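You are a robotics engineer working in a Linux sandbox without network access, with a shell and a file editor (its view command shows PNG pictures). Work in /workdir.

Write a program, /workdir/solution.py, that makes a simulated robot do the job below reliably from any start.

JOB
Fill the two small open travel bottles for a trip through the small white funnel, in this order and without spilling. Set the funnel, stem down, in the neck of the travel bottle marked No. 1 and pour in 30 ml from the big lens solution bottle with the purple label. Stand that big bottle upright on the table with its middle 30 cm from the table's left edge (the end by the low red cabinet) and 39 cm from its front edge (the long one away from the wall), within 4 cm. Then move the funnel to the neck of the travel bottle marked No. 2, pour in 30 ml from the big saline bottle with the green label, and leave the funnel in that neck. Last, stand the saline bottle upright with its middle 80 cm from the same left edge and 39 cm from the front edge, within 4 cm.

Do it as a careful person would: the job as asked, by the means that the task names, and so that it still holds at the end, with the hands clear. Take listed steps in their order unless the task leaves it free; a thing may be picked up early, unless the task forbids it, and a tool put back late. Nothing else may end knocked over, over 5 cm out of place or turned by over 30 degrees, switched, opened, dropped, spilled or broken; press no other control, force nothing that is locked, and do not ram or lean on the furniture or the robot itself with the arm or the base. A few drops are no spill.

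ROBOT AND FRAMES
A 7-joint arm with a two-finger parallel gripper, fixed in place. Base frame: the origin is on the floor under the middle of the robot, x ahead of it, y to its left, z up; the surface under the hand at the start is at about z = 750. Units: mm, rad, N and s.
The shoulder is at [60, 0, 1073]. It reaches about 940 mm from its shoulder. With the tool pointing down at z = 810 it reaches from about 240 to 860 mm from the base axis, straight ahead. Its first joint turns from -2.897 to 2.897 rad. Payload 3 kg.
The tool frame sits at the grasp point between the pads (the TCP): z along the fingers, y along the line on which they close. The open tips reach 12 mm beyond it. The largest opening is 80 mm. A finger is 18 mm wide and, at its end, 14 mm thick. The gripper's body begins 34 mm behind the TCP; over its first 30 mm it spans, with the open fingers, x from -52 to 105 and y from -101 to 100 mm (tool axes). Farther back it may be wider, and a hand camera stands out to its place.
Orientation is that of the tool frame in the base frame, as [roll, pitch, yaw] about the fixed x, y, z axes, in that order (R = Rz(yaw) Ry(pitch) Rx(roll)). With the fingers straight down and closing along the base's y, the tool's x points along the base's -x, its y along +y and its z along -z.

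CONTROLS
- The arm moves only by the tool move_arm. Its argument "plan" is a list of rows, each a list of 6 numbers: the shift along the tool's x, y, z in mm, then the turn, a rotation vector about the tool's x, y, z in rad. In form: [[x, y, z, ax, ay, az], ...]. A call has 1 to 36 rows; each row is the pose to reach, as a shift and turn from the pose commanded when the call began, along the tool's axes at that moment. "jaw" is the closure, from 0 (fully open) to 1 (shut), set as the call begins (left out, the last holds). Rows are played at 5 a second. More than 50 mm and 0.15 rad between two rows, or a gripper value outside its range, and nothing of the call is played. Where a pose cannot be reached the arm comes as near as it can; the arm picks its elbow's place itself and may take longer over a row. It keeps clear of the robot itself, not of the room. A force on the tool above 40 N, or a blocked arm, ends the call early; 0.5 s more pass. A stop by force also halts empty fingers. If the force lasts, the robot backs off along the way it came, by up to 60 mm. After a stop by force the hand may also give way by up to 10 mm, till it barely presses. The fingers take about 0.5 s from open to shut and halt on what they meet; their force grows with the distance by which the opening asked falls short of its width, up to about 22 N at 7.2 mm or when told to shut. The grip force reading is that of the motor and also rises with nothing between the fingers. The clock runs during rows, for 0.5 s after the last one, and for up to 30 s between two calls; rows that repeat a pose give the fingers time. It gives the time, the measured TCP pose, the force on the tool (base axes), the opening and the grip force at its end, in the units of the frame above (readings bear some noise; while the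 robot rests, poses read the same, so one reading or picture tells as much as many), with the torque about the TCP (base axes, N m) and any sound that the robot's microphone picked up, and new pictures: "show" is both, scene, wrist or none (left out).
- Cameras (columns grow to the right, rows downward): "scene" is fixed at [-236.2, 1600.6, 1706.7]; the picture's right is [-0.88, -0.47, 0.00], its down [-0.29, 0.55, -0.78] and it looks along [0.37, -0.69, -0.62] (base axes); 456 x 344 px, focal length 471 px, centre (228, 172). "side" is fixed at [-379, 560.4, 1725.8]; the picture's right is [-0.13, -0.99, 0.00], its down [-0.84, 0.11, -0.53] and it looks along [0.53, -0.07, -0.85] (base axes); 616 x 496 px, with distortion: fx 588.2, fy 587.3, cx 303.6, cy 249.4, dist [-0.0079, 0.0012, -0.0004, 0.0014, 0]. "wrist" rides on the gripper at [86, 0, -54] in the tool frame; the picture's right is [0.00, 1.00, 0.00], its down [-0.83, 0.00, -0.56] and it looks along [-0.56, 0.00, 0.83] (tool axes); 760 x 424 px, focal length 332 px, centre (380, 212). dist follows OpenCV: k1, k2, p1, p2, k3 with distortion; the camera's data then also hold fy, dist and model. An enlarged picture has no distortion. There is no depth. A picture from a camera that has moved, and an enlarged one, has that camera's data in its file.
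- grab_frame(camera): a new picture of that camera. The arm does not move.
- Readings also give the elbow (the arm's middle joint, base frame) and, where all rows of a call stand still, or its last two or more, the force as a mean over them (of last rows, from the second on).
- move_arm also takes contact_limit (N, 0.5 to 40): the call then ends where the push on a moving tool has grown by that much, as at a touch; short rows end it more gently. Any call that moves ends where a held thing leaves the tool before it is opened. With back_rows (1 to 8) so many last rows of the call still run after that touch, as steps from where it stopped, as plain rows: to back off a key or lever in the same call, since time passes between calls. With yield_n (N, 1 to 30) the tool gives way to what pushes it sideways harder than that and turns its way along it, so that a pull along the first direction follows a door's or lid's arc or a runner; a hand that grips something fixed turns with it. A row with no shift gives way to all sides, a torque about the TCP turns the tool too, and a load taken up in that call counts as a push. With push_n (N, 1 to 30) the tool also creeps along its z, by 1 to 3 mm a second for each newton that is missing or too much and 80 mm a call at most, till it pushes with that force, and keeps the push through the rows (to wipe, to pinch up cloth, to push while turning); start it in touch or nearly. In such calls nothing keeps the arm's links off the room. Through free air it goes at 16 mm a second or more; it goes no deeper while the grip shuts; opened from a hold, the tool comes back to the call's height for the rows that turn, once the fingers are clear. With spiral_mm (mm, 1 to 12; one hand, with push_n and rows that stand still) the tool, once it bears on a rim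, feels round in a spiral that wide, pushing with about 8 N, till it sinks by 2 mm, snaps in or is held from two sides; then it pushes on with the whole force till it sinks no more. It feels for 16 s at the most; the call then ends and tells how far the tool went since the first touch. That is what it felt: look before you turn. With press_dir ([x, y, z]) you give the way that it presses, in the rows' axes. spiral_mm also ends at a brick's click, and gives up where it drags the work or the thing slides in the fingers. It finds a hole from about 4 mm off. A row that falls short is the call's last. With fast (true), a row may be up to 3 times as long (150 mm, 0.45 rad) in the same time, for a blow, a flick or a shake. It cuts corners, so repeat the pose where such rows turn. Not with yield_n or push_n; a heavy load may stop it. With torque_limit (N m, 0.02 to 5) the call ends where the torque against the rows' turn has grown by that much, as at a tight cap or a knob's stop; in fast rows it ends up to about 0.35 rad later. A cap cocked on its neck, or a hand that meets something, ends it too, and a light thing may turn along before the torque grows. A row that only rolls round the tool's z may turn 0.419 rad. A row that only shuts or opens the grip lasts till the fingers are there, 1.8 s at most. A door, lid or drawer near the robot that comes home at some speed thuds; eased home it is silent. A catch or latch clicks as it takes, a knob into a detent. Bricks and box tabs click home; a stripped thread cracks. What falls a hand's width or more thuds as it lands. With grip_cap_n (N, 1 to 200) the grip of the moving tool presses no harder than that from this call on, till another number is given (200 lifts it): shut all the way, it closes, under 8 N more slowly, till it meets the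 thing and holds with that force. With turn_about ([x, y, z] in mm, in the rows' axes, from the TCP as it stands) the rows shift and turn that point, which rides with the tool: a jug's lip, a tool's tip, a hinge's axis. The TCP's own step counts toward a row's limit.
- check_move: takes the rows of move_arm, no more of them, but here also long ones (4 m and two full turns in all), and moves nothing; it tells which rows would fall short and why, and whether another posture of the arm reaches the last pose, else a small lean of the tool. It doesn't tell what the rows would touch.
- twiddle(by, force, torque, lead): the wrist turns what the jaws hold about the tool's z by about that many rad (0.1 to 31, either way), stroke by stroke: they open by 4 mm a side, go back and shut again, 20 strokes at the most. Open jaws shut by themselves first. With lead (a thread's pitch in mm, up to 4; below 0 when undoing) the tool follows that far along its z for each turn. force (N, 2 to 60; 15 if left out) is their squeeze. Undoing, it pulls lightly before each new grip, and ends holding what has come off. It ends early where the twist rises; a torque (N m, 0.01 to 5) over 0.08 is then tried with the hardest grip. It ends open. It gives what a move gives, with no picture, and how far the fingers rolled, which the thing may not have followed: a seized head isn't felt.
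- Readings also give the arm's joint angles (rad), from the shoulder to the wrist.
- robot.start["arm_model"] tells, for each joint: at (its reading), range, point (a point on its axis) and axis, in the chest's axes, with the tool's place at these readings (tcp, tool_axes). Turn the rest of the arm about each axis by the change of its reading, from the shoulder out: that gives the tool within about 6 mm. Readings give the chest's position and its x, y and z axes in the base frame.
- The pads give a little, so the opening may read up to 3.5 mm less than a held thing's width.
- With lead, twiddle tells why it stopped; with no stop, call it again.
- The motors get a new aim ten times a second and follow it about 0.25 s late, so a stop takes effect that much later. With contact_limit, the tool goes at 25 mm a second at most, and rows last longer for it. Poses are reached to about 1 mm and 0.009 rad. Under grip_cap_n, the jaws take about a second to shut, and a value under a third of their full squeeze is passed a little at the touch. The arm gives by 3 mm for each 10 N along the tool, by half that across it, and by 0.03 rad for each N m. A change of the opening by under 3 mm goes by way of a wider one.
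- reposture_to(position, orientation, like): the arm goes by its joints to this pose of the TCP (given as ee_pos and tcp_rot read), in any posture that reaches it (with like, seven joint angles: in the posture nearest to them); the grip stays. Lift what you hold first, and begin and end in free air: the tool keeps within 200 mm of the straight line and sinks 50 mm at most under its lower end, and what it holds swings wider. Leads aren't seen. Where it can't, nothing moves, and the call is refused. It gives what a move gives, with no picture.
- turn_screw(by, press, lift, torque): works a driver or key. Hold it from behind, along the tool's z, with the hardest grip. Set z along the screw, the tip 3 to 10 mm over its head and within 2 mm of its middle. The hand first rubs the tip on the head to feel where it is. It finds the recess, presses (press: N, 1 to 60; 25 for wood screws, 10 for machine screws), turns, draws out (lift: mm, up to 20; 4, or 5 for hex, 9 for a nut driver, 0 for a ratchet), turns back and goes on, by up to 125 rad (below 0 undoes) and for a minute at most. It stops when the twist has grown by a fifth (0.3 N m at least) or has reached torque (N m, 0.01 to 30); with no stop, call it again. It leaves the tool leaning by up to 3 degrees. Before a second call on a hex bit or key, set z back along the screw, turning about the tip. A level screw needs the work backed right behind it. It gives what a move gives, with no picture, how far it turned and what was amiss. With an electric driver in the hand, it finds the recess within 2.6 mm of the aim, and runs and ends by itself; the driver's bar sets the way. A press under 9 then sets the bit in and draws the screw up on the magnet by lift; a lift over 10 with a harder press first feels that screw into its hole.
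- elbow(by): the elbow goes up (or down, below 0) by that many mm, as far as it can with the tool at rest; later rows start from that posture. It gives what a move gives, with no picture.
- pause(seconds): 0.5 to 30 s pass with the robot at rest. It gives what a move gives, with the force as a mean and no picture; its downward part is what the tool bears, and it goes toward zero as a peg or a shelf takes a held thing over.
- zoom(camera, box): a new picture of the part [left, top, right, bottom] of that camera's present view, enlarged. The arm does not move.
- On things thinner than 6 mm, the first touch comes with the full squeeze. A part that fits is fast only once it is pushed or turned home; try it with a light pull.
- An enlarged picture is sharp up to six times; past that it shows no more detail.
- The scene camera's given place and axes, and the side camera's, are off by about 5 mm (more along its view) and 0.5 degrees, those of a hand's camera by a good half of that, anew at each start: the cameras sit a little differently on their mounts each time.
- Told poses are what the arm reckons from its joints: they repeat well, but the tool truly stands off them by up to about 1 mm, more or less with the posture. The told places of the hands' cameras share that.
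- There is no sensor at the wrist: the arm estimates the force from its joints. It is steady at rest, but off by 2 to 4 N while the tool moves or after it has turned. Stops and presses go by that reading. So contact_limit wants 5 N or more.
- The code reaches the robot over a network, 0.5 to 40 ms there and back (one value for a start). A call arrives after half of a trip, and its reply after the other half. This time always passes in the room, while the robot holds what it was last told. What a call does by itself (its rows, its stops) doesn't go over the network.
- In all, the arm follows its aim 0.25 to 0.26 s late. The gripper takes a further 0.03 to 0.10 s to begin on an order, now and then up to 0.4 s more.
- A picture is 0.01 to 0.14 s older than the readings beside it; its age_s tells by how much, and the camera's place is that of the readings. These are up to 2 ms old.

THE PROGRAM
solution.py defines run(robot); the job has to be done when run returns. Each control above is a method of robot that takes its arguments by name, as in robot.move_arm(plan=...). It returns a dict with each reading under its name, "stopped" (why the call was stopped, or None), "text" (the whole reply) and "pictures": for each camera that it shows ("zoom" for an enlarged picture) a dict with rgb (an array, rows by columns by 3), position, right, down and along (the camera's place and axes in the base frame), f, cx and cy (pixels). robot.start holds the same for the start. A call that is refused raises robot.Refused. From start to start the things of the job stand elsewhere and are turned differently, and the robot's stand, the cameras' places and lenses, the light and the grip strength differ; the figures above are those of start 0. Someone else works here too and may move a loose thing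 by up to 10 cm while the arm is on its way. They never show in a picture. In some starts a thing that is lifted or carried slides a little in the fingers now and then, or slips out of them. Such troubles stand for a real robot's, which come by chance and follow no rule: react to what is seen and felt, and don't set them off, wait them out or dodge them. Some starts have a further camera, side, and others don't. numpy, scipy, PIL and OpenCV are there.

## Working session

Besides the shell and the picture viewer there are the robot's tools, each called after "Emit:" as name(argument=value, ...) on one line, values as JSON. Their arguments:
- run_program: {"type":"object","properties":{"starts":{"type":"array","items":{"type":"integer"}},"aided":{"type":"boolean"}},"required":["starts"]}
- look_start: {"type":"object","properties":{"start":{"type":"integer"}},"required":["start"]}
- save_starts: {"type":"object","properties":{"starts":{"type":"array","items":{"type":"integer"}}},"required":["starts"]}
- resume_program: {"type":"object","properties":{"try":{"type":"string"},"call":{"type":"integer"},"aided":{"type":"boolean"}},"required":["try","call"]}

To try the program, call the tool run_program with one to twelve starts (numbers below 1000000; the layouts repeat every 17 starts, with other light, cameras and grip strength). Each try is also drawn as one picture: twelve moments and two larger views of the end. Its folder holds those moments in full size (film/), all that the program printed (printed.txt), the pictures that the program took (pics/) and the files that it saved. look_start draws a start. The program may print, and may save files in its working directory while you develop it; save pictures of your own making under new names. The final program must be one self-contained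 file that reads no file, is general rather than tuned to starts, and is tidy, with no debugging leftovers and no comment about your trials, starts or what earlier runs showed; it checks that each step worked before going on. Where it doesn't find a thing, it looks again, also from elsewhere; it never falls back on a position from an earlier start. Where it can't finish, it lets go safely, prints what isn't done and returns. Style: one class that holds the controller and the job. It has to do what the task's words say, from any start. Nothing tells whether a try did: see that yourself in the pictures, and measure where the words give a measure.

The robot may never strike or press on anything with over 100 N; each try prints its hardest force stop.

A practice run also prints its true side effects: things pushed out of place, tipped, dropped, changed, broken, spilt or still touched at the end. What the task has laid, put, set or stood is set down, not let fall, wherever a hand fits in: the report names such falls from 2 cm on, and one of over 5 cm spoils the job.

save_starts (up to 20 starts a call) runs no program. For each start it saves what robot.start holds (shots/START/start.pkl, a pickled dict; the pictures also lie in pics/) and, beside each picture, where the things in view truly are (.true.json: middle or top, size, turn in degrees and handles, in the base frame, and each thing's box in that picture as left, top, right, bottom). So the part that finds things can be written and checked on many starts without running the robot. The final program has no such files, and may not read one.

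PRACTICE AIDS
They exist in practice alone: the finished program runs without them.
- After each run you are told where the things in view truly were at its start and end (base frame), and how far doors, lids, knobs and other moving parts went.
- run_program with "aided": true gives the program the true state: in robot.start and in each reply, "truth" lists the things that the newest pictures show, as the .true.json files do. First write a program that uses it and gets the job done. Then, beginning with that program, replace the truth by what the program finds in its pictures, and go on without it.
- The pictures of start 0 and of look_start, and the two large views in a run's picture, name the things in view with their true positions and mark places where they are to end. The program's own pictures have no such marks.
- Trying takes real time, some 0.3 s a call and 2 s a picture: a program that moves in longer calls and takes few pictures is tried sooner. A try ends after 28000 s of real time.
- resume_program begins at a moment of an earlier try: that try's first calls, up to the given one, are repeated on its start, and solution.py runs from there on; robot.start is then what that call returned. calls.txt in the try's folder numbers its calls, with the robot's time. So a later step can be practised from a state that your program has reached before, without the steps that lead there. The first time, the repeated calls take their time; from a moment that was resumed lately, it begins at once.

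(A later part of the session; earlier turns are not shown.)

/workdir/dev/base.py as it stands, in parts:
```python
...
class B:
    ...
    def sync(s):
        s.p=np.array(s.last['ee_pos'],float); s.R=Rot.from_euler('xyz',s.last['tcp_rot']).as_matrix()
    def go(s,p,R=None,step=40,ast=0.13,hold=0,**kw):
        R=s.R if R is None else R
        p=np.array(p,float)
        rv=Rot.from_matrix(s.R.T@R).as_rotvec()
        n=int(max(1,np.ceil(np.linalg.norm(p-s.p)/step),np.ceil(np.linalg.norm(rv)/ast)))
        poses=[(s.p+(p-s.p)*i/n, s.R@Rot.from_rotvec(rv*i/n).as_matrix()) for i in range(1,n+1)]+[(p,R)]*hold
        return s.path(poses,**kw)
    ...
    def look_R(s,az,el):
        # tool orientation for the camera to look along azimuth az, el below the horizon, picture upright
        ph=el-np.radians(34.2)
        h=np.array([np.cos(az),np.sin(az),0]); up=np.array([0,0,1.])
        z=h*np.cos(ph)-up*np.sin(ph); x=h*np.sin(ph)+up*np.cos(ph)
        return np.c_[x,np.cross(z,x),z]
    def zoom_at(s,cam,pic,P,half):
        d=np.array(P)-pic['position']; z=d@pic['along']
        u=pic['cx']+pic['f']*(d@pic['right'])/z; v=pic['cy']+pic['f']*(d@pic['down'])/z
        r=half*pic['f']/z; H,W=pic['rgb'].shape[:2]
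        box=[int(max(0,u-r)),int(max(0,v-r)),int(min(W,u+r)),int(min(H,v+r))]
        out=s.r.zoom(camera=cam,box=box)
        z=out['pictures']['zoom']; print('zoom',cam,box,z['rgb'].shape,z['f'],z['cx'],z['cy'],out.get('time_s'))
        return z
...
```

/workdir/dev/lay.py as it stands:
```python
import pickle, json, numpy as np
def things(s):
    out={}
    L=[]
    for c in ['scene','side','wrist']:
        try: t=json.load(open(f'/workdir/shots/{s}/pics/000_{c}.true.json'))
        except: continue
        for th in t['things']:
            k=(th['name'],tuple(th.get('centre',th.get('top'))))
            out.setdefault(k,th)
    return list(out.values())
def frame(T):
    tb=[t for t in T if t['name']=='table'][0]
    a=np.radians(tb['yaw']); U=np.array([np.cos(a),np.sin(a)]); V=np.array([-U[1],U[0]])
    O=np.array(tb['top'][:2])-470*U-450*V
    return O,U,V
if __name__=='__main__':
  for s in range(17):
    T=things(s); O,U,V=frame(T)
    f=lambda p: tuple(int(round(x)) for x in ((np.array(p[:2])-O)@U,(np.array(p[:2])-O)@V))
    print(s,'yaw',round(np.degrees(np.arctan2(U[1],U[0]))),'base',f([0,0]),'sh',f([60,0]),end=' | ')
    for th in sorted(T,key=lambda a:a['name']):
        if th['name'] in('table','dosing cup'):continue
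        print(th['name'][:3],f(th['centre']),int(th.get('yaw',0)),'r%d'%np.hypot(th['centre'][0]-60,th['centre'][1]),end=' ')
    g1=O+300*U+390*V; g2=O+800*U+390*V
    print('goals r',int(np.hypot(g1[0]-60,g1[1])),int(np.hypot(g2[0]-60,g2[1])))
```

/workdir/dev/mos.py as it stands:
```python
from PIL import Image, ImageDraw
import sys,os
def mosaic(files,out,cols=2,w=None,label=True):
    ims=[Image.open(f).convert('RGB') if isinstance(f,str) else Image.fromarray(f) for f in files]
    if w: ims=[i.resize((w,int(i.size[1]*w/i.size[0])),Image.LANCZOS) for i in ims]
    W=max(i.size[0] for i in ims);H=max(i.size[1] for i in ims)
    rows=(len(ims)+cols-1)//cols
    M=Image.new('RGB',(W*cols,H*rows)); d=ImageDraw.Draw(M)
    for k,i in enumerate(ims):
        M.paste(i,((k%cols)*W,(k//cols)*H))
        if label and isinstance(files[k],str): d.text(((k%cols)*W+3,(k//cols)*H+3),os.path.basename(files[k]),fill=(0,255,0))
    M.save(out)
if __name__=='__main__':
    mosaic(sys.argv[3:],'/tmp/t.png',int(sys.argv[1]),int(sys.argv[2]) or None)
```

View /tmp/t.png

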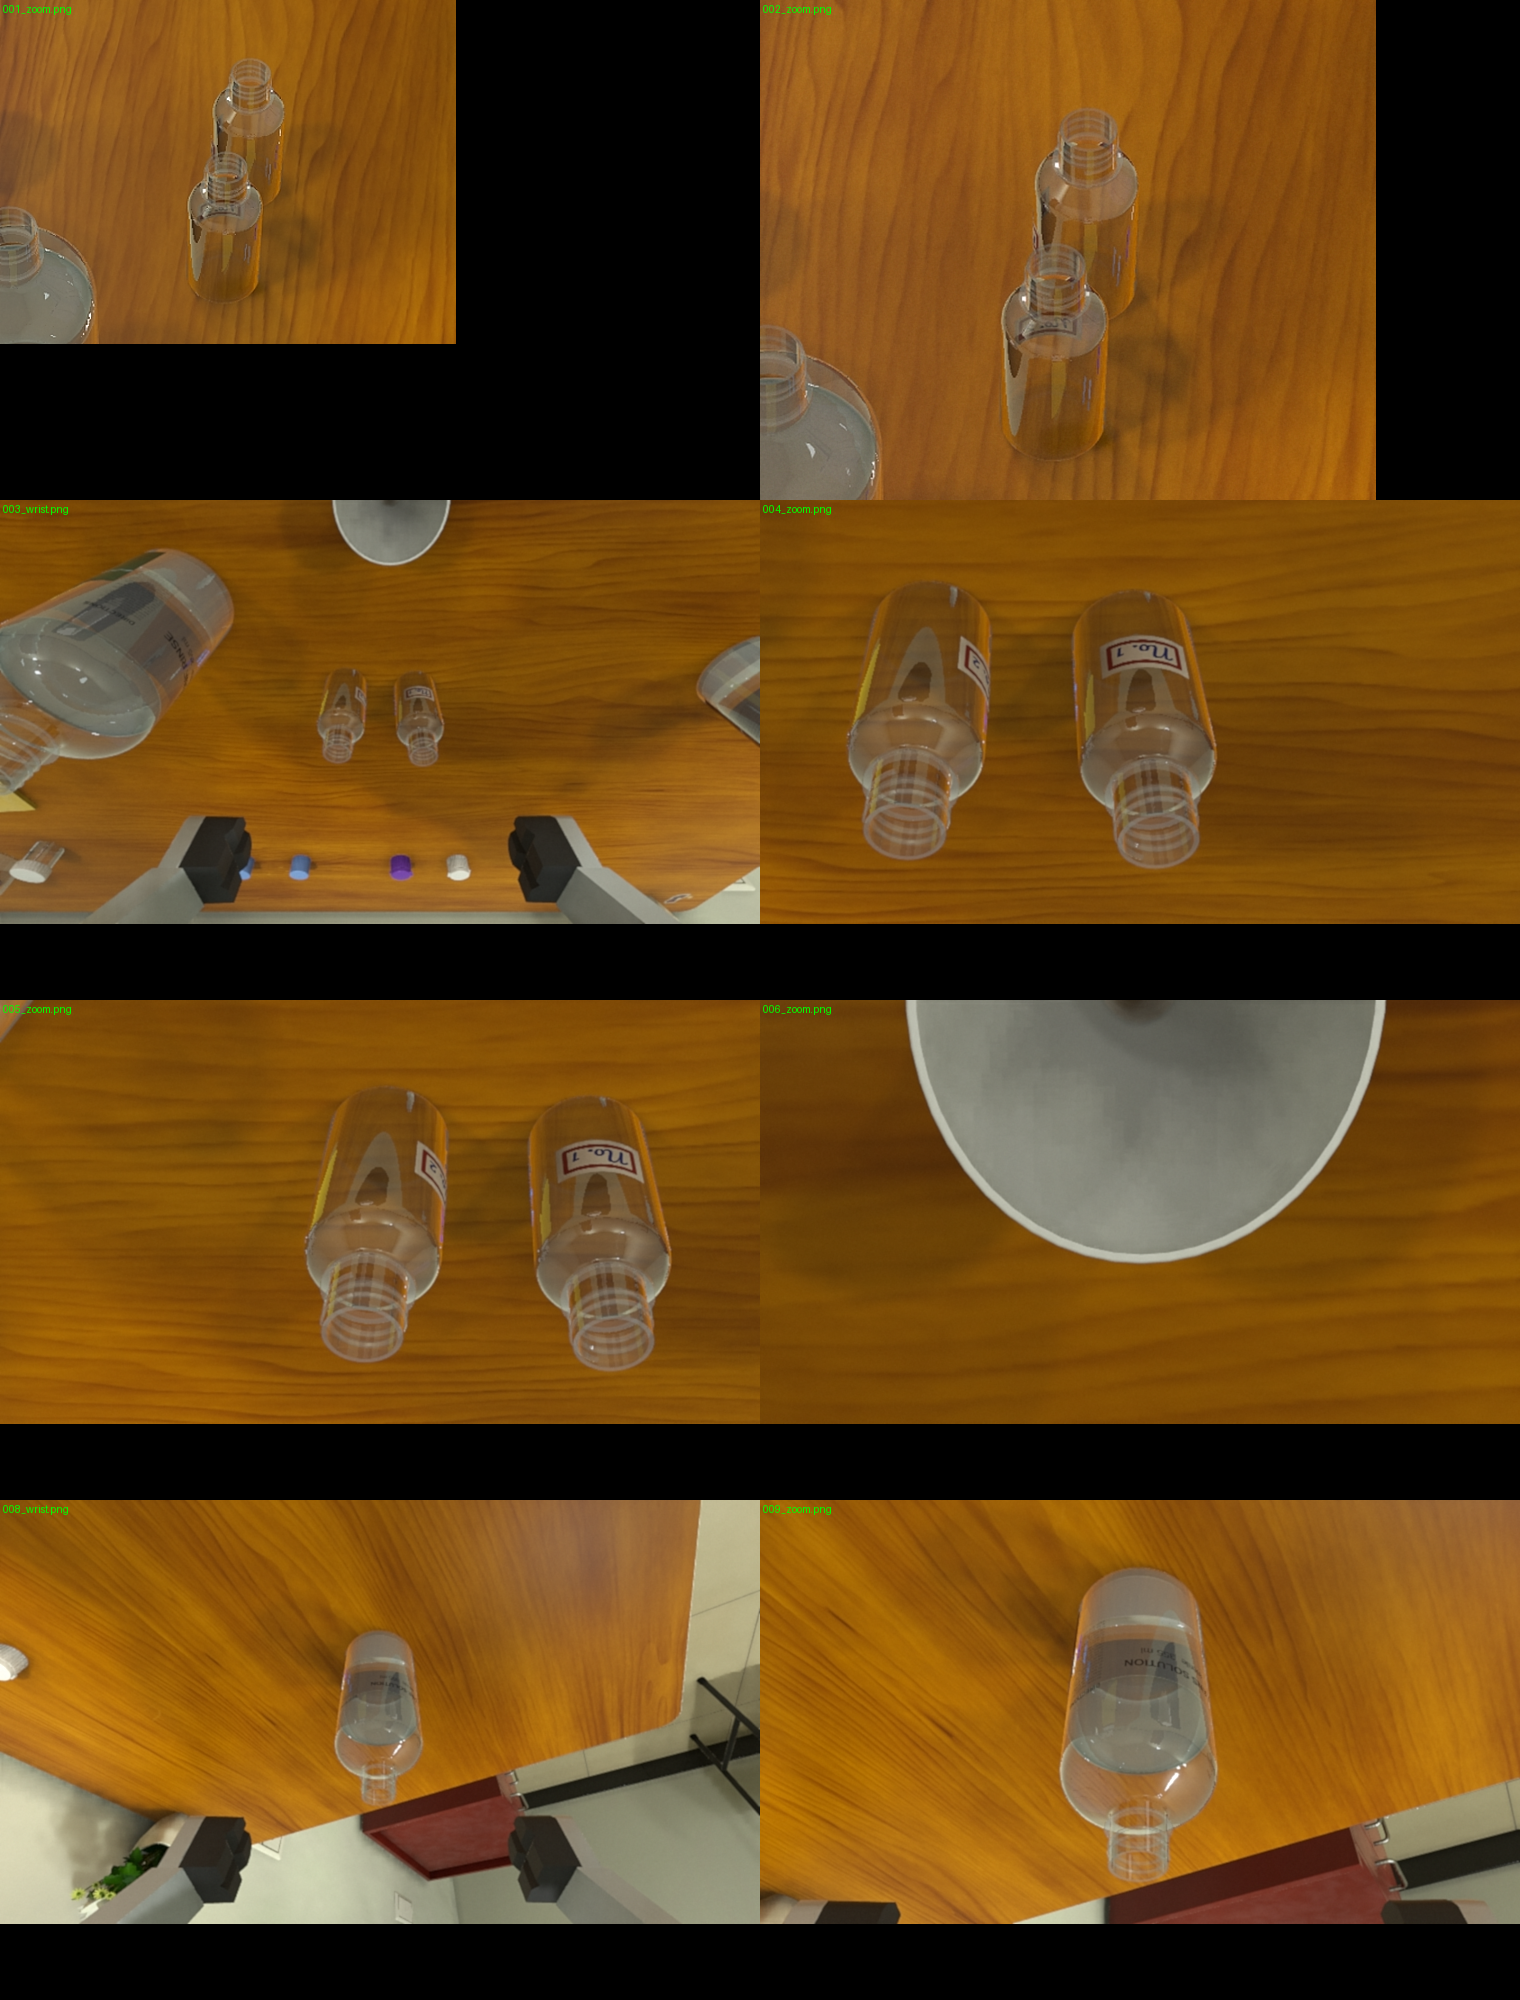

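```bash
cd /workdir
cat > dev/kin.py <<'E'
import numpy as np, pickle
from scipy.spatial.transform import Rotation as Rot
class Kin:
    def __init__(s,st):
        m=st['arm_model']; s.q0=np.array(m['at']); s.lim=np.array(m['range'])
        c=np.array(st['chest position']); s.P=np.array(m['point'])+c; s.A=np.array(m['axis']); s.A/=np.linalg.norm(s.A,axis=1)[:,None]
        s.tcp=np.array(m['tcp'])+c; s.R0=Rot.from_matrix(np.array(m['tool_axes']).T).as_matrix()
        s.K=[np.array([[0,-a[2],a[1]],[a[2],0,-a[0]],[-a[1],a[0],0]]) for a in s.A]
    def fk(s,q):
        R=np.eye(3);t=np.zeros(3);P=[];A=[]
        for i in range(7):
            P.append(R@s.P[i]+t);A.append(R@s.A[i])
            d=q[i]-s.q0[i];K=s.K[i];Ri=np.eye(3)+np.sin(d)*K+(1-np.cos(d))*K@K
            t=t+R@(s.P[i]-Ri@s.P[i]);R=R@Ri
        return R@s.tcp+t,R@s.R0,np.array(P),np.array(A)
    def ik(s,p,R,q,it=100,pull=0.0):
        q=np.array(q,float); mid=s.lim.mean(1); half=(s.lim[:,1]-s.lim[:,0])/2
        for k in range(it):
            pp,RR,P,A=s.fk(q)
            e=np.r_[(p-pp)/300,Rot.from_matrix(R@RR.T).as_rotvec()]
            if np.abs(e).max()<1e-3 and (pull==0 or k>it//2): return q,True
            J=np.r_[np.cross(A,pp-P).T/300,A.T]
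            Ji=J.T@np.linalg.inv(J@J.T+1e-3*np.eye(6))
            dq=Ji@e
            if pull and k<it//2:
                x=(q-mid)/half; dq+=(np.eye(7)-Ji@J)@(-pull*x**5)
            dq*=min(1,0.3/np.abs(dq).max())
            q=np.clip(q+dq,s.lim[:,0],s.lim[:,1])
        return q,False
def side(az):
    z=np.array([np.cos(az),np.sin(az),0]);x=np.array([0,0,1.])
    return np.c_[x,np.cross(z,x),z]
if __name__=='__main__':
    st=pickle.load(open('/workdir/shots/16/start.pkl','rb')); k=Kin(st)
    np.set_printoptions(precision=2,suppress=True,linewidth=200)
    for r in (420,520,650,820):
      p=np.array([60+r,0,850.])
      for az in (-110,-90,-60,-40,-20,0,20,40,60,90,110):
        out=[]
        for q5 in (-2,2,0):
          for q7 in (-2.5,0.8):
            q,ok=k.ik(p,side(np.radians(az)),[0,0.3,0,2.0,q5,1.2,q7],120,0.3)
            if ok and not any(np.abs(q-o).max()<0.5 for o in out): out.append(q)
        print(r,az,*[f'{o} wz{k.fk(o)[2][5][2]:.0f} ez{k.fk(o)[2][3][2]:.0f}' for o in out if k.fk(o)[2][3][2]>1100][:2])
E
python3 dev/kin.py
```

```text
420 -110 [ 0.24  0.76  0.19  1.96 -0.93  1.94 -0.26] wz935 ez1247
420 -90 [ 0.26  0.66  0.22  2.19 -1.18  1.82 -0.23] wz936 ez1274
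420 -60 [ 0.34  0.52  0.16  2.51 -1.62  1.65 -0.12] wz937 ez1308
420 -40 [ 0.52  0.45 -0.04  2.69 -1.96  1.55  0.01] wz938 ez1322
420 -20 [ 1.07  0.54 -0.59  2.81 -2.29  1.43  0.28] wz935 ez1309
420 0 [ 1.64  1.12 -0.89  2.83 -2.39  1.27  0.91] wz904 ez1163 [-1.68  1.18  0.89  2.82  2.37  1.23 -0.95] wz901 ez1146
420 20 [-1.19  0.59  0.68  2.8   2.25  1.37 -0.32] wz934 ez1301
420 40 [-0.59  0.45  0.11  2.69  1.95  1.53 -0.02] wz938 ez1321
420 60 [-0.39  0.51 -0.12  2.51  1.61  1.62  0.12] wz937 ez1308
420 90 [-0.29  0.65 -0.19  2.19  1.17  1.8   0.23] wz936 ez1275
420 110 [-0.26  0.76 -0.16  1.96  0.92  1.93  0.26] wz935 ez1247
520 -110 [ 0.26  0.94  0.12  1.59 -1.02  2.01 -0.45] wz929 ez1194
520 -90 [ 0.26  0.8   0.15  1.89 -1.28  1.83 -0.4 ] wz931 ez1236
520 -60 [ 0.36  0.62  0.04  2.26 -1.7   1.56 -0.27] wz935 ez1283 [ 1.4   1.05 -0.99  2.28 -1.15  0.82 -0.36] wz932 ez1190
520 -40 [ 0.55  0.55 -0.2   2.44 -2.05  1.4  -0.1 ] wz938 ez1301
520 -20 [ 1.02  0.66 -0.69  2.54 -2.38  1.24  0.25] wz935 ez1283
520 0 [ 1.44  1.19 -0.99  2.57 -2.58  1.2   0.89] wz906 ez1150 [-1.47  1.24  1.    2.56  2.56  1.17 -0.93] wz903 ez1134
520 20 [-1.14  0.74  0.79  2.53  2.34  1.17 -0.31] wz934 ez1267
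520 40 [-0.64  0.56  0.28  2.43  2.03  1.37  0.08] wz938 ez1299
520 60 [-0.42  0.62  0.02  2.26  1.68  1.53  0.26] wz935 ez1283
520 90 [-0.3   0.79 -0.12  1.89  1.26  1.81  0.41] wz931 ez1237
520 110 [-0.28  0.94 -0.1   1.59  1.01  2.    0.46] wz929 ez1194
650 -110
650 -90 [ 0.32  1.06  0.02  1.37 -1.33  1.8  -0.68] wz918 ez1155
650 -60 [ 0.42  0.82 -0.13  1.85 -1.7   1.4  -0.46] wz929 ez1230 [ 1.03  1.09 -0.85  1.86 -1.23  0.92 -0.5 ] wz927 ez1171
650 -40 [ 0.61  0.76 -0.4   2.03 -2.02  1.15 -0.21] wz936 ez1249
650 -20 [ 0.94  0.91 -0.78  2.11 -2.39  0.96  0.25] wz935 ez1222
650 0 [ 1.18  1.25 -1.03  2.17 -2.7   1.05  0.84] wz909 ez1131 [-1.2   1.3   1.05  2.16  2.69  1.03 -0.88] wz906 ez1120
650 20 [-1.02  0.98  0.86  2.1   2.36  0.91 -0.3 ] wz934 ez1205
650 40 [-0.7   0.79  0.49  2.02  1.99  1.1   0.19] wz936 ez1243
650 60 [-0.47  0.82  0.19  1.85  1.67  1.36  0.46] wz929 ez1228
650 90 [-0.34  1.06  0.    1.37  1.31  1.79  0.68] wz918 ez1155
650 110
820 -110
820 -90
820 -60
820 -40 [ 0.48  1.16 -0.5   1.3  -1.81  0.87 -0.5 ] wz927 ez1134
820 -20 [ 0.66  1.24 -0.82  1.38 -2.23  0.61  0.08] wz938 ez1121
820 0
820 20 [-0.67  1.26  0.84  1.37  2.22  0.6  -0.09] wz938 ez1118
820 40 [-0.5   1.17  0.53  1.3   1.78  0.85  0.5 ] wz927 ez1131
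820 60
820 90
820 110
```

```bash
cd /workdir; cat > dev/x2.py <<'E'
def run(robot):
    b=B(robot); k=Kin(robot.start)
    def repo(p,R,seed):
        q,ok=k.ik(np.array(p,float),R,seed,120,0.3); print('ik',ok,q.round(2))
        b.last=robot.reposture_to(position=list(map(float,p)),orientation=list(map(float,Rot.from_matrix(R).as_euler('xyz'))),like=list(map(float,q)))
        print(b.last['text']); b.sync()
    def cam_pose(P,az,el,dist):
        R=b.look_R(az,el); a=np.array([np.cos(az)*np.cos(el),np.sin(az)*np.cos(el),-np.sin(el)])
        return np.array(P)-a*dist-R@np.array([86,0,-54.]),R
    home=(b.p.copy(),b.R.copy(),b.last['joint angles'])
    # side view of funnel, looking along -y
    p,R=cam_pose([410,200,785],np.radians(-75),np.radians(20),300)
    print(p)
    b.go([380,200,1100])
    repo(p+[0,0,200],R,[0.5,0.5,0,2.2,-1.3,1.7,0])
    r=b.go(p+[0,0,25],R,show='both')
    w=r['pictures']['wrist']
    b.zoom_at('wrist',w,[410,200,782],40)
    b.zoom_at('wrist',w,[531,172,790],50)
    b.zoom_at('wrist',w,[501,-143,828],95)
    b.go(p+[0,0,200])
    p,R=cam_pose([541,361,828],np.radians(-10),np.radians(22),260)
    b.go(p+[0,0,200],R)
    r=b.go(p,R,show='both')
    w=r['pictures']['wrist']
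    b.zoom_at('wrist',w,[541,361,828],90)
    b.zoom_at('wrist',w,[531,172,790],50)
    b.go(p+[0,0,200])
    repo([410,200,1050],home[1],home[2])
    r=b.go([410,200,808],show='wrist',hold=1)
    r=b.go([410,200,808],jaw=1,grip_cap_n=6,hold=5,show='wrist'); print(r['text'])
    r=b.go([410,200,920],show='both',step=20)
    print([t for t in r['truth'] if 'funnel' in t['name']])
    for cam in ('scene','side'): b.zoom_at(cam,robot.start['pictures'][cam],[410,200,900],60)
    b.zoom_at('wrist',r['pictures']['wrist'],[410,200,900],45)
    r=b.go([531,172,895],show='wrist',step=20)
E
(cat dev/base.py; sed '/^if __name__/,$d' dev/kin.py; cat dev/x2.py) > solution.py
```

```text
(no output)
```

Emit:
run_program(starts=[16], aided=true)

```text
start 16: the program ran to its end; ended at 28 s after 20 calls; force stops 0; side effects: funnel is still touched; picture: runs/004_start16/film.png
truly, at the start (base frame, mm): small funnel middle [410.0, 200.0, 782.0], turned -90.0 degrees; travel bottle middle [531.0, 172.0, 790.0], turned -103.0 degrees; lens solution bottle middle [541.0, 361.0, 828.0], turned 140.0 degrees; table top [715.0, 280.0, 750.0], turned -90.0 degrees; travel bottle middle [531.0, 38.0, 790.0], turned -83.0 degrees; saline bottle middle [501.0, -143.0, 828.0], turned 95.0 degrees; microfibre cloth middle [643.0, -292.0, 753.0], its own corners [[554.0, -210.0, 753.0], [561.0, -376.0, 753.0], [727.0, -372.0, 753.0], [721.0, -206.0, 753.0]], 100% lying open
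truly, at the end (base frame, mm): small funnel middle [532.0, 173.0, 869.0], turned -90.0 degrees; travel bottle middle [531.0, 172.0, 790.0], turned -103.0 degrees; lens solution bottle middle [541.0, 361.0, 828.0], turned 140.0 degrees; table top [715.0, 280.0, 750.0], turned -90.0 degrees; travel bottle middle [531.0, 38.0, 790.0], turned -83.0 degrees; saline bottle middle [501.0, -143.0, 828.0], turned 95.0 degrees; dosing cup middle [410.0, 200.0, 771.0], turned -90.0 degrees; lens solution bottle flip lid middle [850.0, 219.0, 771.0], turned to -0.0 degrees (shut 0.0, open 150.0); lens solution bottle cap middle [850.0, 219.0, 759.0], turned -90.0 degrees; travel bottle cap middle [850.0, 79.0, 761.0], turned -90.0 degrees; saline bottle flip lid middle [850.0, 299.0, 771.0], turned to -0.0 degrees (shut 0.0, open 150.0); saline bottle cap middle [850.0, 299.0, 759.0], turned -90.0 degrees; travel bottle cap middle [850.0, -1.0, 761.0], turned -90.0 degrees
truly, parts that move: lens solution bottle flip lid turns from 0 (shut) to 150 (open) degrees: -0 at the start, -0 to -0 on the way, -0 at the end; saline bottle flip lid turns from 0 (shut) to 150 (open) degrees: -0 at the start, -0 to -0 on the way, -0 at the end
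zoom wrist [332, 93, 432, 193] (424, 760, 3) 1405.8 371.5 504.6 None
t 9.5 p [355.4, 401.1, 1017.7] err 0.7 0.002 F [3.0, -1.5, -0.9] gap 80.0 q [1.304, 0.806, -0.044, 1.506, -0.939, 2.429, -0.684] None
t 11.9 p [372.5, 390.2, 1052.4] err 1.1 0.007 F [5.7, -0.4, 0.8] gap 80.0 q [1.299, 0.157, 0.044, 2.459, -1.733, 1.738, -0.534] None
t 13.4 p [373.0, 391.4, 852.2] err 1.1 0.008 F [4.7, -1.5, 0.3] gap 80.0 q [1.318, 0.73, 0.031, 2.227, -1.669, 1.798, -0.188] None
zoom wrist [266, 98, 495, 326] (424, 760, 3) 616.6 379.1 212.0 None
zoom wrist [535, 185, 646, 297] (424, 760, 3) 1255.2 -416.9 102.2 None
t 15.0 p [372.8, 390.3, 1052.6] err 0.7 0.003 F [5.1, -0.8, 1.1] gap 80.0 q [1.299, 0.154, 0.044, 2.461, -1.73, 1.733, -0.538] None
ik True [-0.23 -0.55  0.71  2.54  0.4   1.07  0.2 ]
time_s: 18.6
ee_pos: [410.2, 199.9, 1050.3]
tcp_rot: [3.14, 0.002, 3.138]
force: [1.0, 0.3, -0.5]
torque: [-0.25, -0.03, -0.04]
finger_gap: 80.0
grasp_force: 0.1
joint angles: [-0.229, -0.548, 0.703, 2.545, 0.396, 1.065, 0.204]
elbow: [-36.0, 77.1, 1376.1]
chest position: [-0.1, 0.0, 1073.1]
chest axes: [[1.0, 0.0, 0.0], [0.0, 1.0, 0.0], [0.0, 0.0, 1.0]]
stops so far: 1
t 20.8 p [408.9, 199.2, 807.9] err 1.4 0.003 F [1.3, 0.8, -0.5] gap 80.0 q [-0.283, 0.267, 0.677, 2.676, -0.599, 0.304, 0.955] None
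t 24.5 p [408.9, 199.2, 807.9] err 1.4 0.003 F [1.0, 0.8, -0.2] gap 49.6 q [-0.283, 0.267, 0.677, 2.676, -0.597, 0.304, 0.955] None
time_s: 24.5
ee_pos: [408.9, 199.2, 807.9]
tcp_rot: [-3.14, 0.002, 3.138]
force: [1.0, 0.8, -0.2]
mean force: [1.06, 0.77, -0.28]
torque: [-0.16, 0.08, 0.03]
finger_gap: 49.6
grasp_force: 7.2
joint angles: [-0.283, 0.267, 0.677, 2.676, -0.597, 0.304, 0.955]
elbow: [214.0, 9.0, 1361.0]
joints allow a turn about the tool's z of: [2.443, -5.061]
chest position: [-0.1, 0.0, 1073.1]
chest axes: [[1.0, 0.0, 0.0], [0.0, 1.0, 0.0], [0.0, 0.0, 1.0]]
stops so far: 1
t 26.2 p [409.9, 199.8, 919.6] err 0.5 0.003 F [1.5, -0.2, -1.3] gap 49.6 q [-0.379, -0.26, 0.949, 2.695, 0.363, 0.63, 0.26] None
[{'name': 'small funnel', 'centre': [411.0, 200.0, 894.0], 'size': [51.0, 51.0, 56.0], 'yaw': -90.0, 'tilt': 0, 'foot_top_z': [866.0, 922.0]}]
zoom scene [244, 120, 279, 155] (344, 456, 3) 3066.8 -101.3 511.1 None
zoom side [293, 234, 356, 297] (500, 616, 3) 4078.5 142.2 122.1 None
zoom wrist [242, 166, 516, 424] (424, 760, 3) 544.9 381.6 75.6 None
t 28.3 p [530.2, 172.2, 894.4] err 1.0 0.004 F [0.7, 1.3, 0.5] gap 49.6 q [-0.522, 0.234, 0.853, 2.386, -0.309, 0.623, 0.574] None
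```

```bash
cd /workdir; head -30 runs/004_start16/printed.txt | cut -c1-250; cat runs/004_start16/calls.txt | tr '\n' ';'; ls runs/004_start16/pics/*.png; cd runs/004_start16/pics; python3 /workdir/dev/mos.py 2 0 003_wrist.png 004_zoom.png 005_zoom.png 006_zoom.png 009_wrist.png 010_zoom.png
```

```text
[356.04624484 401.35815553 817.48034174]
t 2.9 p [379.7, 200.7, 1100.2] err 0.8 0.002 F [0.4, 0.5, -0.2] gap 80.0 q [-0.157, -0.684, 0.618, 2.515, 0.396, 1.241, 0.213] None
ik True [ 1.32  0.81 -0.07  1.5  -0.93  2.42 -0.69]
time_s: 6.1
ee_pos: [356.1, 401.0, 1017.9]
tcp_rot: [0.0, -1.325, 1.829]
force: [3.4, -0.2, 0.2]
torque: [-0.17, -0.35, 0.1]
finger_gap: 80.0
grasp_force: 0.1
joint angles: [1.309, 0.812, -0.056, 1.499, -0.932, 2.431, -0.689]
elbow: [137.9, 275.0, 1231.0]
chest position: [-0.2, 0.0, 1073.1]
chest axes: [[1.0, 0.0002, 0.0001], [-0.0002, 1.0, 0.0], [-0.0001, 0.0, 1.0]]
t 7.8 p [355.9, 402.3, 852.1] err 9.7 0.006 F [4.3, 0.2, -0.3] gap 80.0 q [1.29, 1.18, -0.047, 1.269, -0.826, 2.337, -0.539] stopped in row 5: the arm was blocked; the commanded pose is now the measured one
time_s: 7.8
ee_pos: [355.9, 402.3, 852.1]
tcp_rot: [-0.007, -1.323, 1.845]
force: [4.3, 0.2, -0.3]
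torque: [-0.28, -0.32, 0.05]
finger_gap: 80.0
grasp_force: 0.0
joint angles: [1.29, 1.18, -0.047, 1.269, -0.826, 2.337, -0.539]
elbow: [153.0, 310.1, 1117.0]
joints allow a turn about the tool's z of: [3.142, -3.316]
the wrist leant on something, up to 113 N
chest position: [-0.1, 0.0, 1073.1]
chest axes: [[1.0, 0.0, 0.0], [0.0, 1.0, 0.0], [0.0, 0.0, 1.0]]
stops so far: 1
stopped in row 5: the arm was blocked; the commanded pose is now the measured one
1 2.9 s move_arm;2 6.1 s reposture_to;3 7.8 s move_arm;4 7.9 s zoom;5 7.9 s zoom;6 8.0 s zoom;7 9.5 s move_arm;8 11.9 s move_arm;9 13.4 s move_arm;10 13.4 s zoom;11 13.5 s zoom;12 15.0 s move_arm;13 18.6 s reposture_to;14 20.8 s move_arm;15 24.5 s move_arm;16 26.2 s move_arm;17 26.3 s zoom;18 26.3 s zoom;19 26.4 s zoom;20 28.3 s move_arm;runs/004_start16/pics/000_scene.png
runs/004_start16/pics/000_side.png
runs/004_start16/pics/000_wrist.png
runs/004_start16/pics/004_scene.png
runs/004_start16/pics/004_wrist.png
runs/004_start16/pics/005_zoom.png
runs/004_start16/pics/006_zoom.png
runs/004_start16/pics/007_zoom.png
runs/004_start16/pics/010_scene.png
runs/004_start16/pics/010_wrist.png
runs/004_start16/pics/011_zoom.png
runs/004_start16/pics/012_zoom.png
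runs/004_start16/pics/016_wrist.png
runs/004_start16/pics/017_wrist.png
runs/004_start16/pics/019_scene.png
runs/004_start16/pics/019_wrist.png
runs/004_start16/pics/020_zoom.png
runs/004_start16/pics/021_zoom.png
runs/004_start16/pics/022_zoom.png
runs/004_start16/pics/023_wrist.pngTraceback (most recent call last):
  File "/workdir/dev/mos.py", line 14, in <module>
    mosaic(sys.argv[3:],'/tmp/t.png',int(sys.argv[1]),int(sys.argv[2]) or None)
    ~~~~~~^^^^^^^^^^^^^^^^^^^^^^^^^^^^^^^^^^^^^^^^^^^^^^^^^^^^^^^^^^^^^^^^^^^^^
  File "/workdir/dev/mos.py", line 4, in mosaic
    ims=[Image.open(f).convert('RGB') if isinstance(f,str) else Image.fromarray(f) for f in files]
         ~~~~~~~~~~^^^
    fp = builtins.open(filename, "rb")
FileNotFoundError: [Errno 2] No such file or directory: '003_wrist.png'
```

View /tmp/t.png

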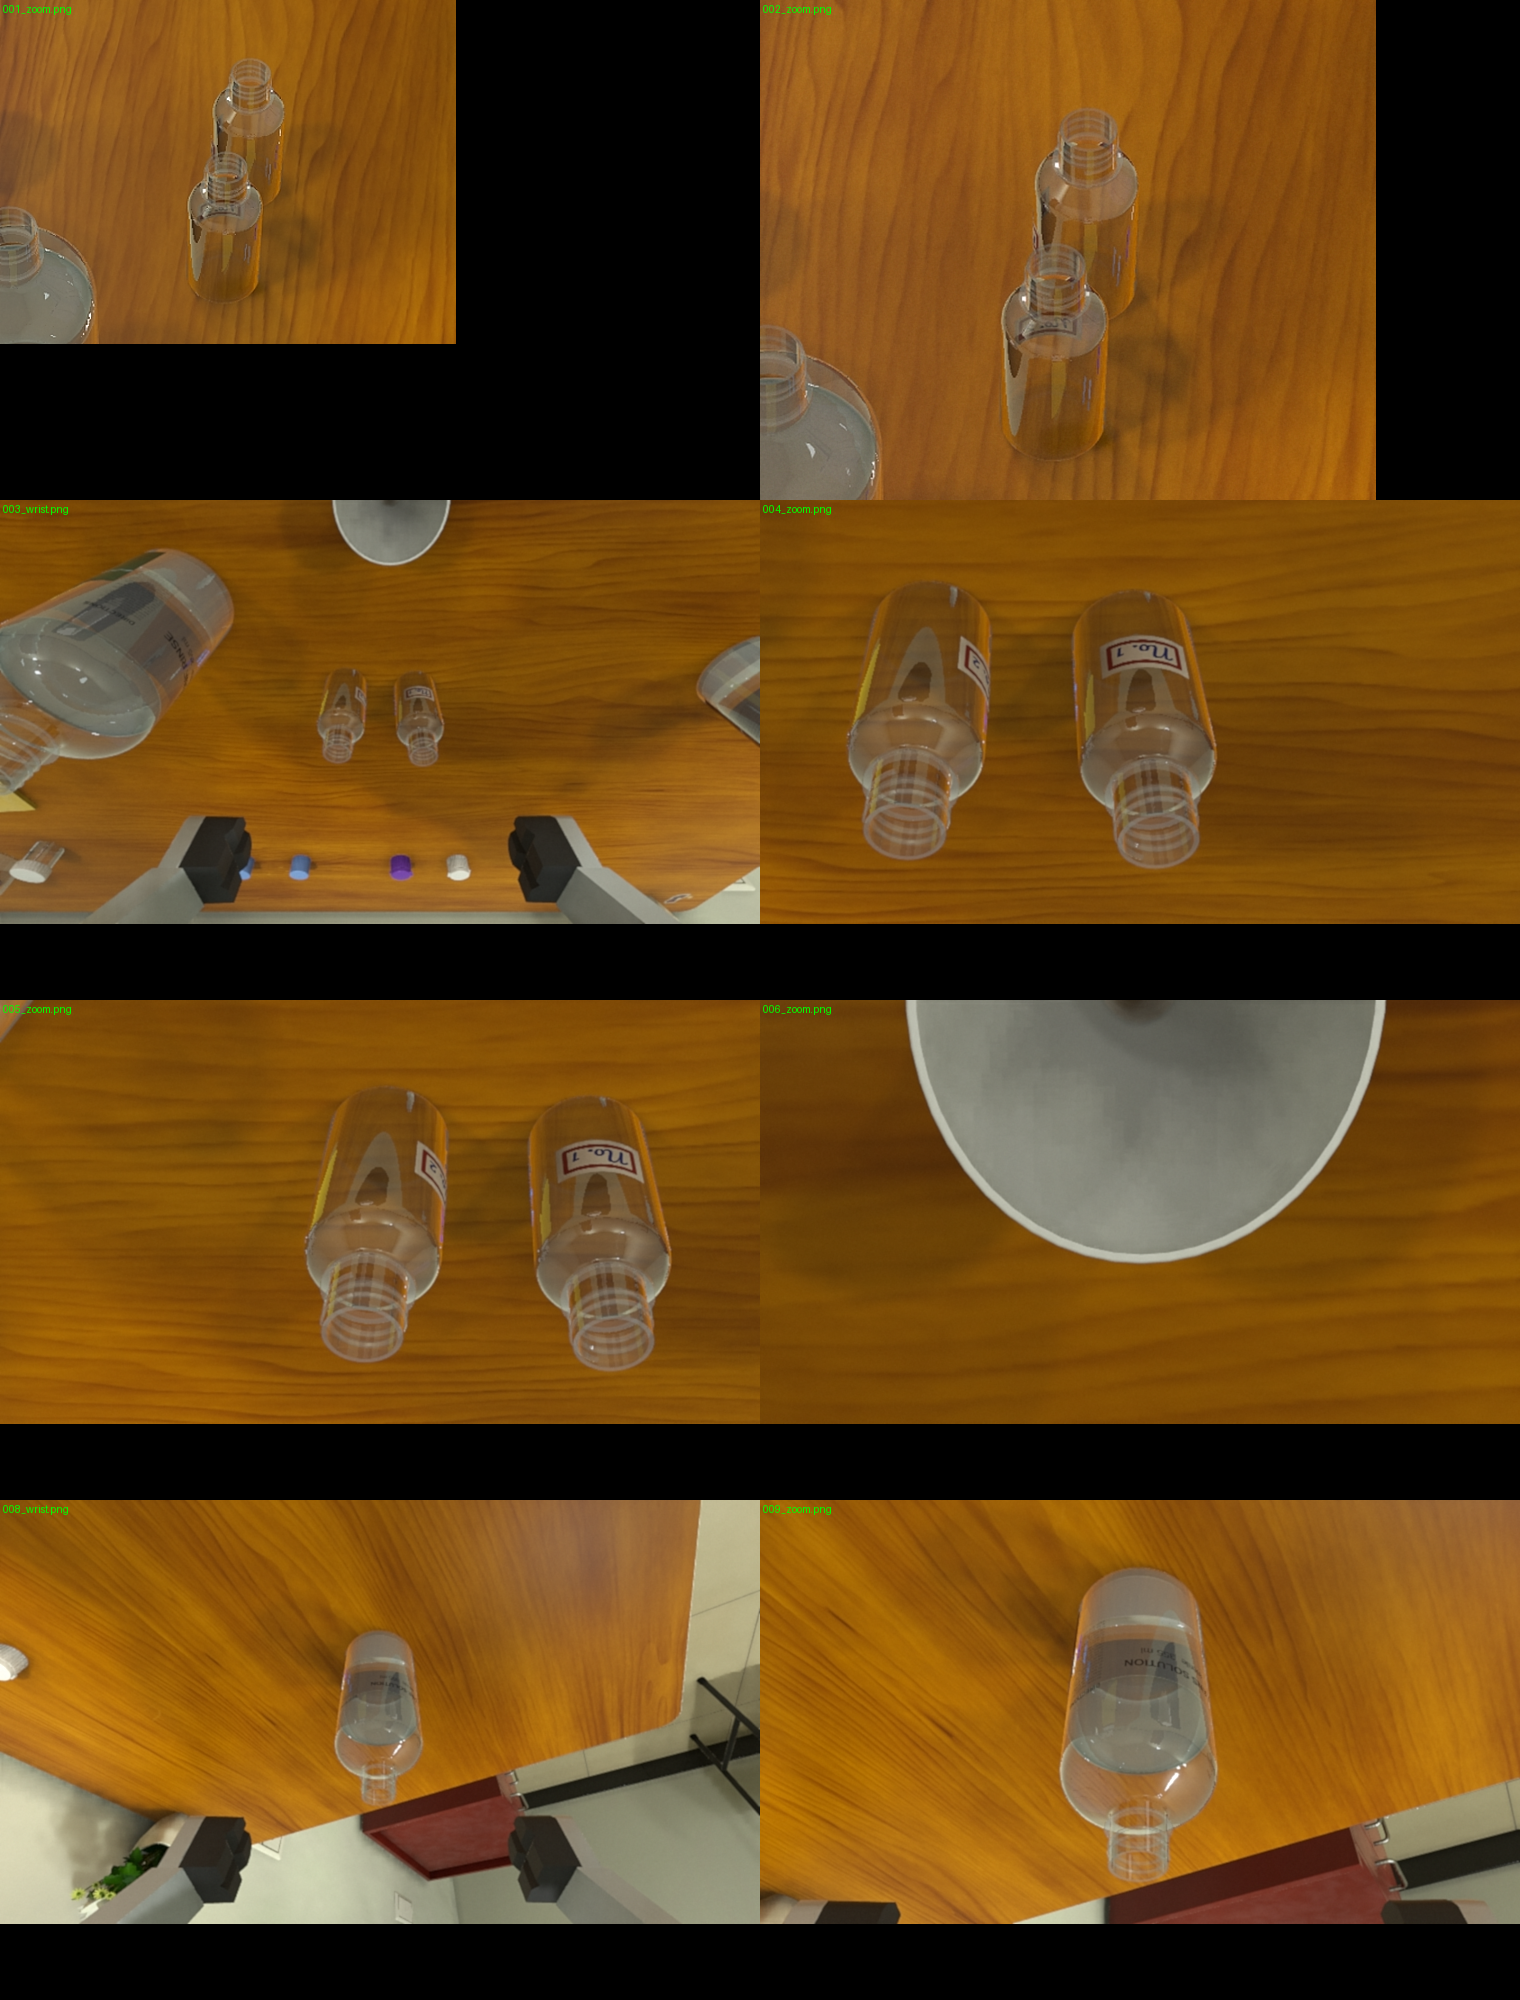

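```bash
cd /workdir/runs/004_start16/pics; python3 /workdir/dev/mos.py 2 0 005_zoom.png 011_zoom.png 012_zoom.png 021_zoom.png 023_wrist.png 010_scene.png
```

```text
(no output)
```

View /tmp/t.png

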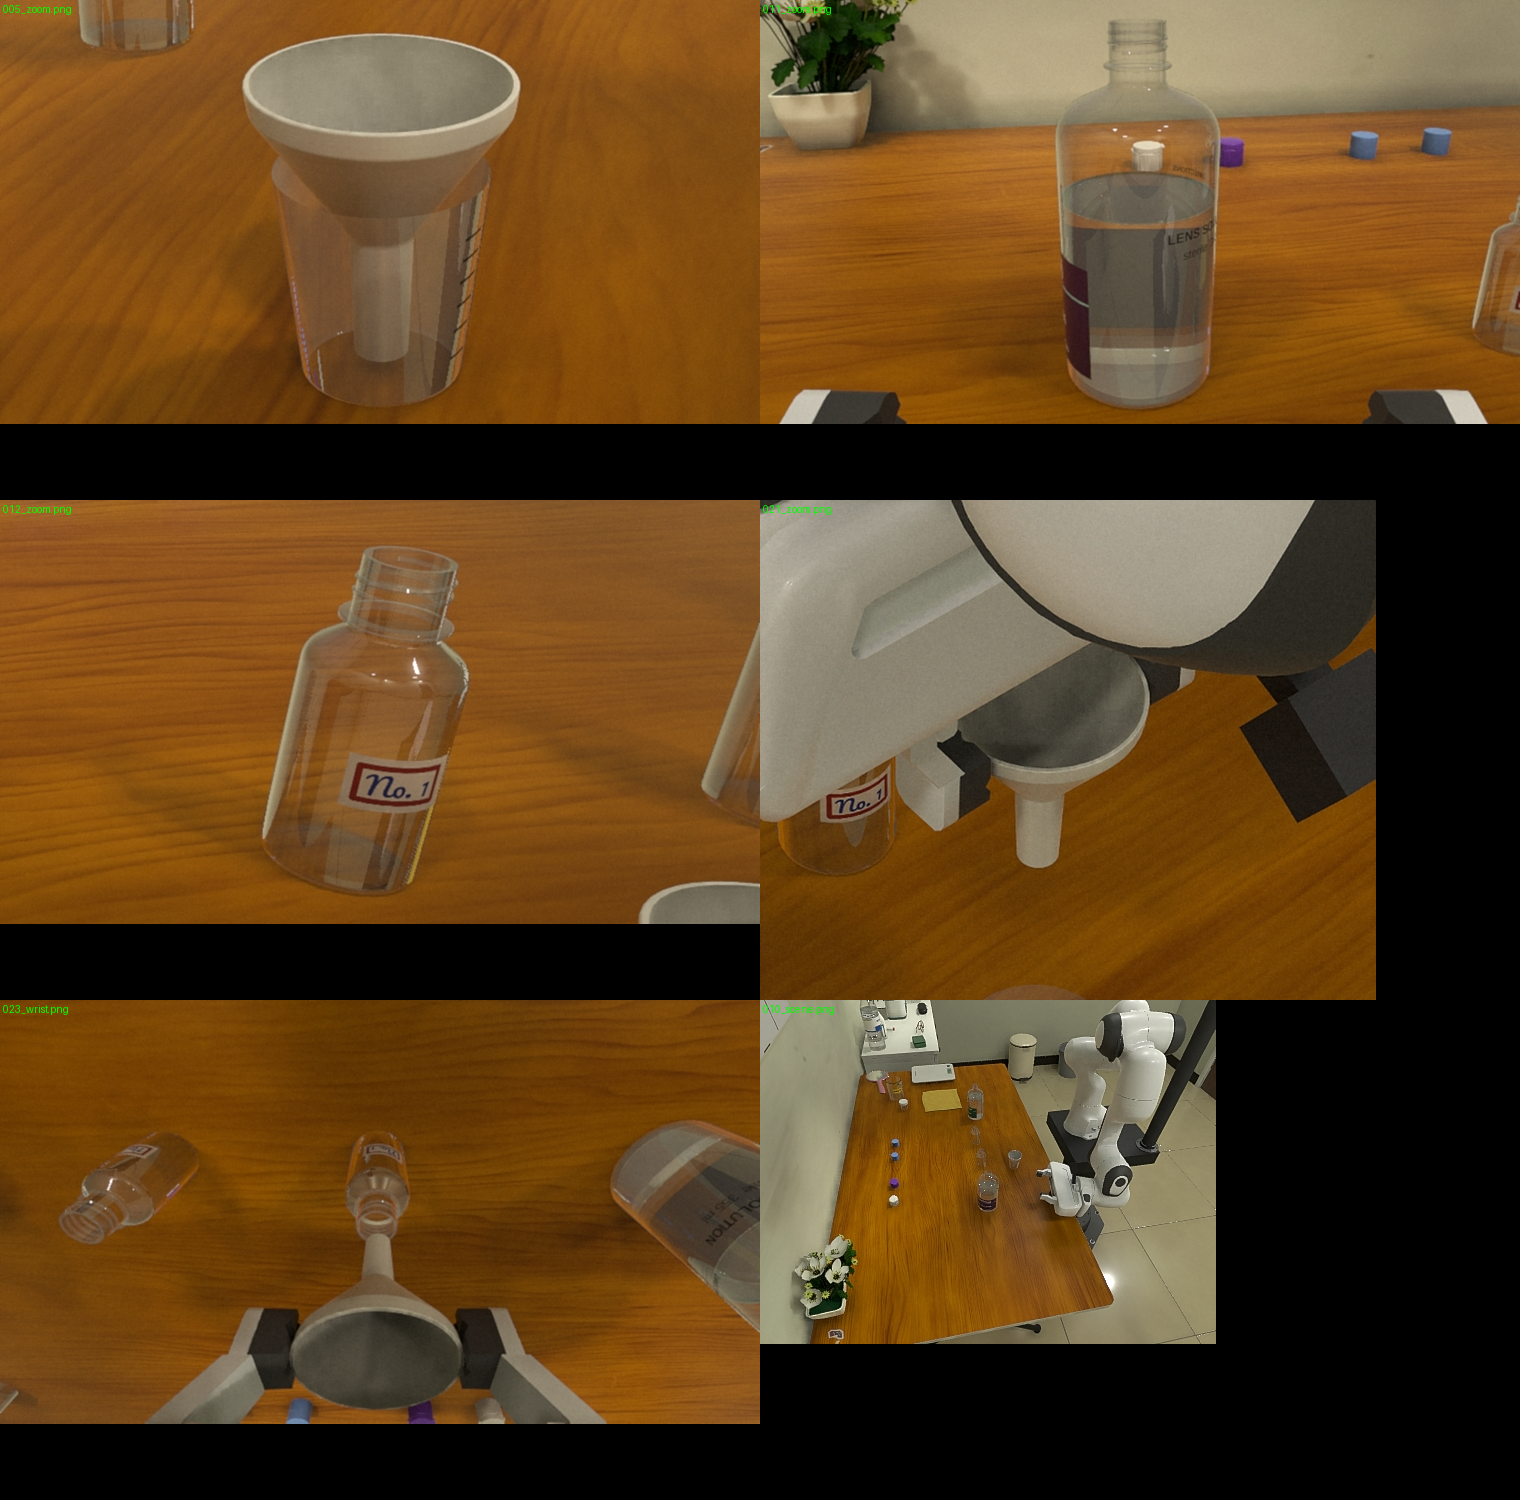

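```bash
cd /workdir; cat > dev/pic.py <<'E'
import json, numpy as np, cv2
from PIL import Image
def load(path):
    path=path.replace('.png','')
    d=json.load(open(path+'.json'))
    for k in ('position','right','down','along','dist'):
        if k in d: d[k]=np.array(d[k],float)
    d['rgb']=np.array(Image.open(path+'.png').convert('RGB')); return d
def proj(c,P):
    d=np.asarray(P,float)-c['position']; z=d@c['along']
    return np.stack([c['cx']+c['f']*(d@c['right'])/z,c['cy']+c.get('fy',c['f'])*(d@c['down'])/z],-1)
def sample(c,P):
    uv=(proj(c,P)-0.5).astype(np.float32)
    return cv2.remap(c['rgb'],uv[...,0],uv[...,1],cv2.INTER_CUBIC)
def upright(c,xy,r,z0,z1,k):
    d=np.r_[np.array(xy)-c['position'][:2],0]; d/=np.linalg.norm(d); t=np.cross(d,[0,0,1])
    s=np.arange(-r,r,1/k); z=np.arange(z1,z0,-1/k)
    P=np.r_[xy,750]+s[None,:,None]*t+z[:,None,None]*np.array([0,0,1.])
    return sample(c,P)
def grid(im,r,z0,z1,k,st=10):
    im=im.copy()
    for z in range(int(np.ceil(z0/st))*st,int(z1),st):
        y=int((z1-z)*k); im[y,::4]=(0,255,255); cv2.putText(im,str(z),(0,y),0,0.4,(255,255,255))
    for s in range(-int(r//st)*st,int(r),st):
        x=int((s+r)*k); im[::4,x]=(0,255,255)
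    return im
E
python3 - <<'E'
import sys; sys.path.insert(0,'dev')
from pic import *
D='runs/004_start16/pics/'
a=grid(upright(load(D+'011_zoom'),[541,361],45,-20,170,5),45,-20,170,5)
b=grid(upright(load(D+'012_zoom'),[531,172],25,-10,85,10),25,-10,85,10,5)
c=grid(upright(load(D+'005_zoom'),[410,200],32,-15,80,10),32,-15,80,10,5)
Image.fromarray(np.hstack([a,b,c])).save('/tmp/t.png')
for n in ('011','012','005'): print(load(D+n+'_zoom')['position'])
E
```

```text
Traceback (most recent call last):
  File "<stdin>", line 4, in <module>
  File "/workdir/dev/pic.py", line 23, in grid
    y=int((z1-z)*k); im[y,::4]=(0,255,255); cv2.putText(im,str(z),(0,y),0,0.4,(255,255,255))
                     ~~^^^^^^^
IndexError: index 950 is out of bounds for axis 0 with size 950
```

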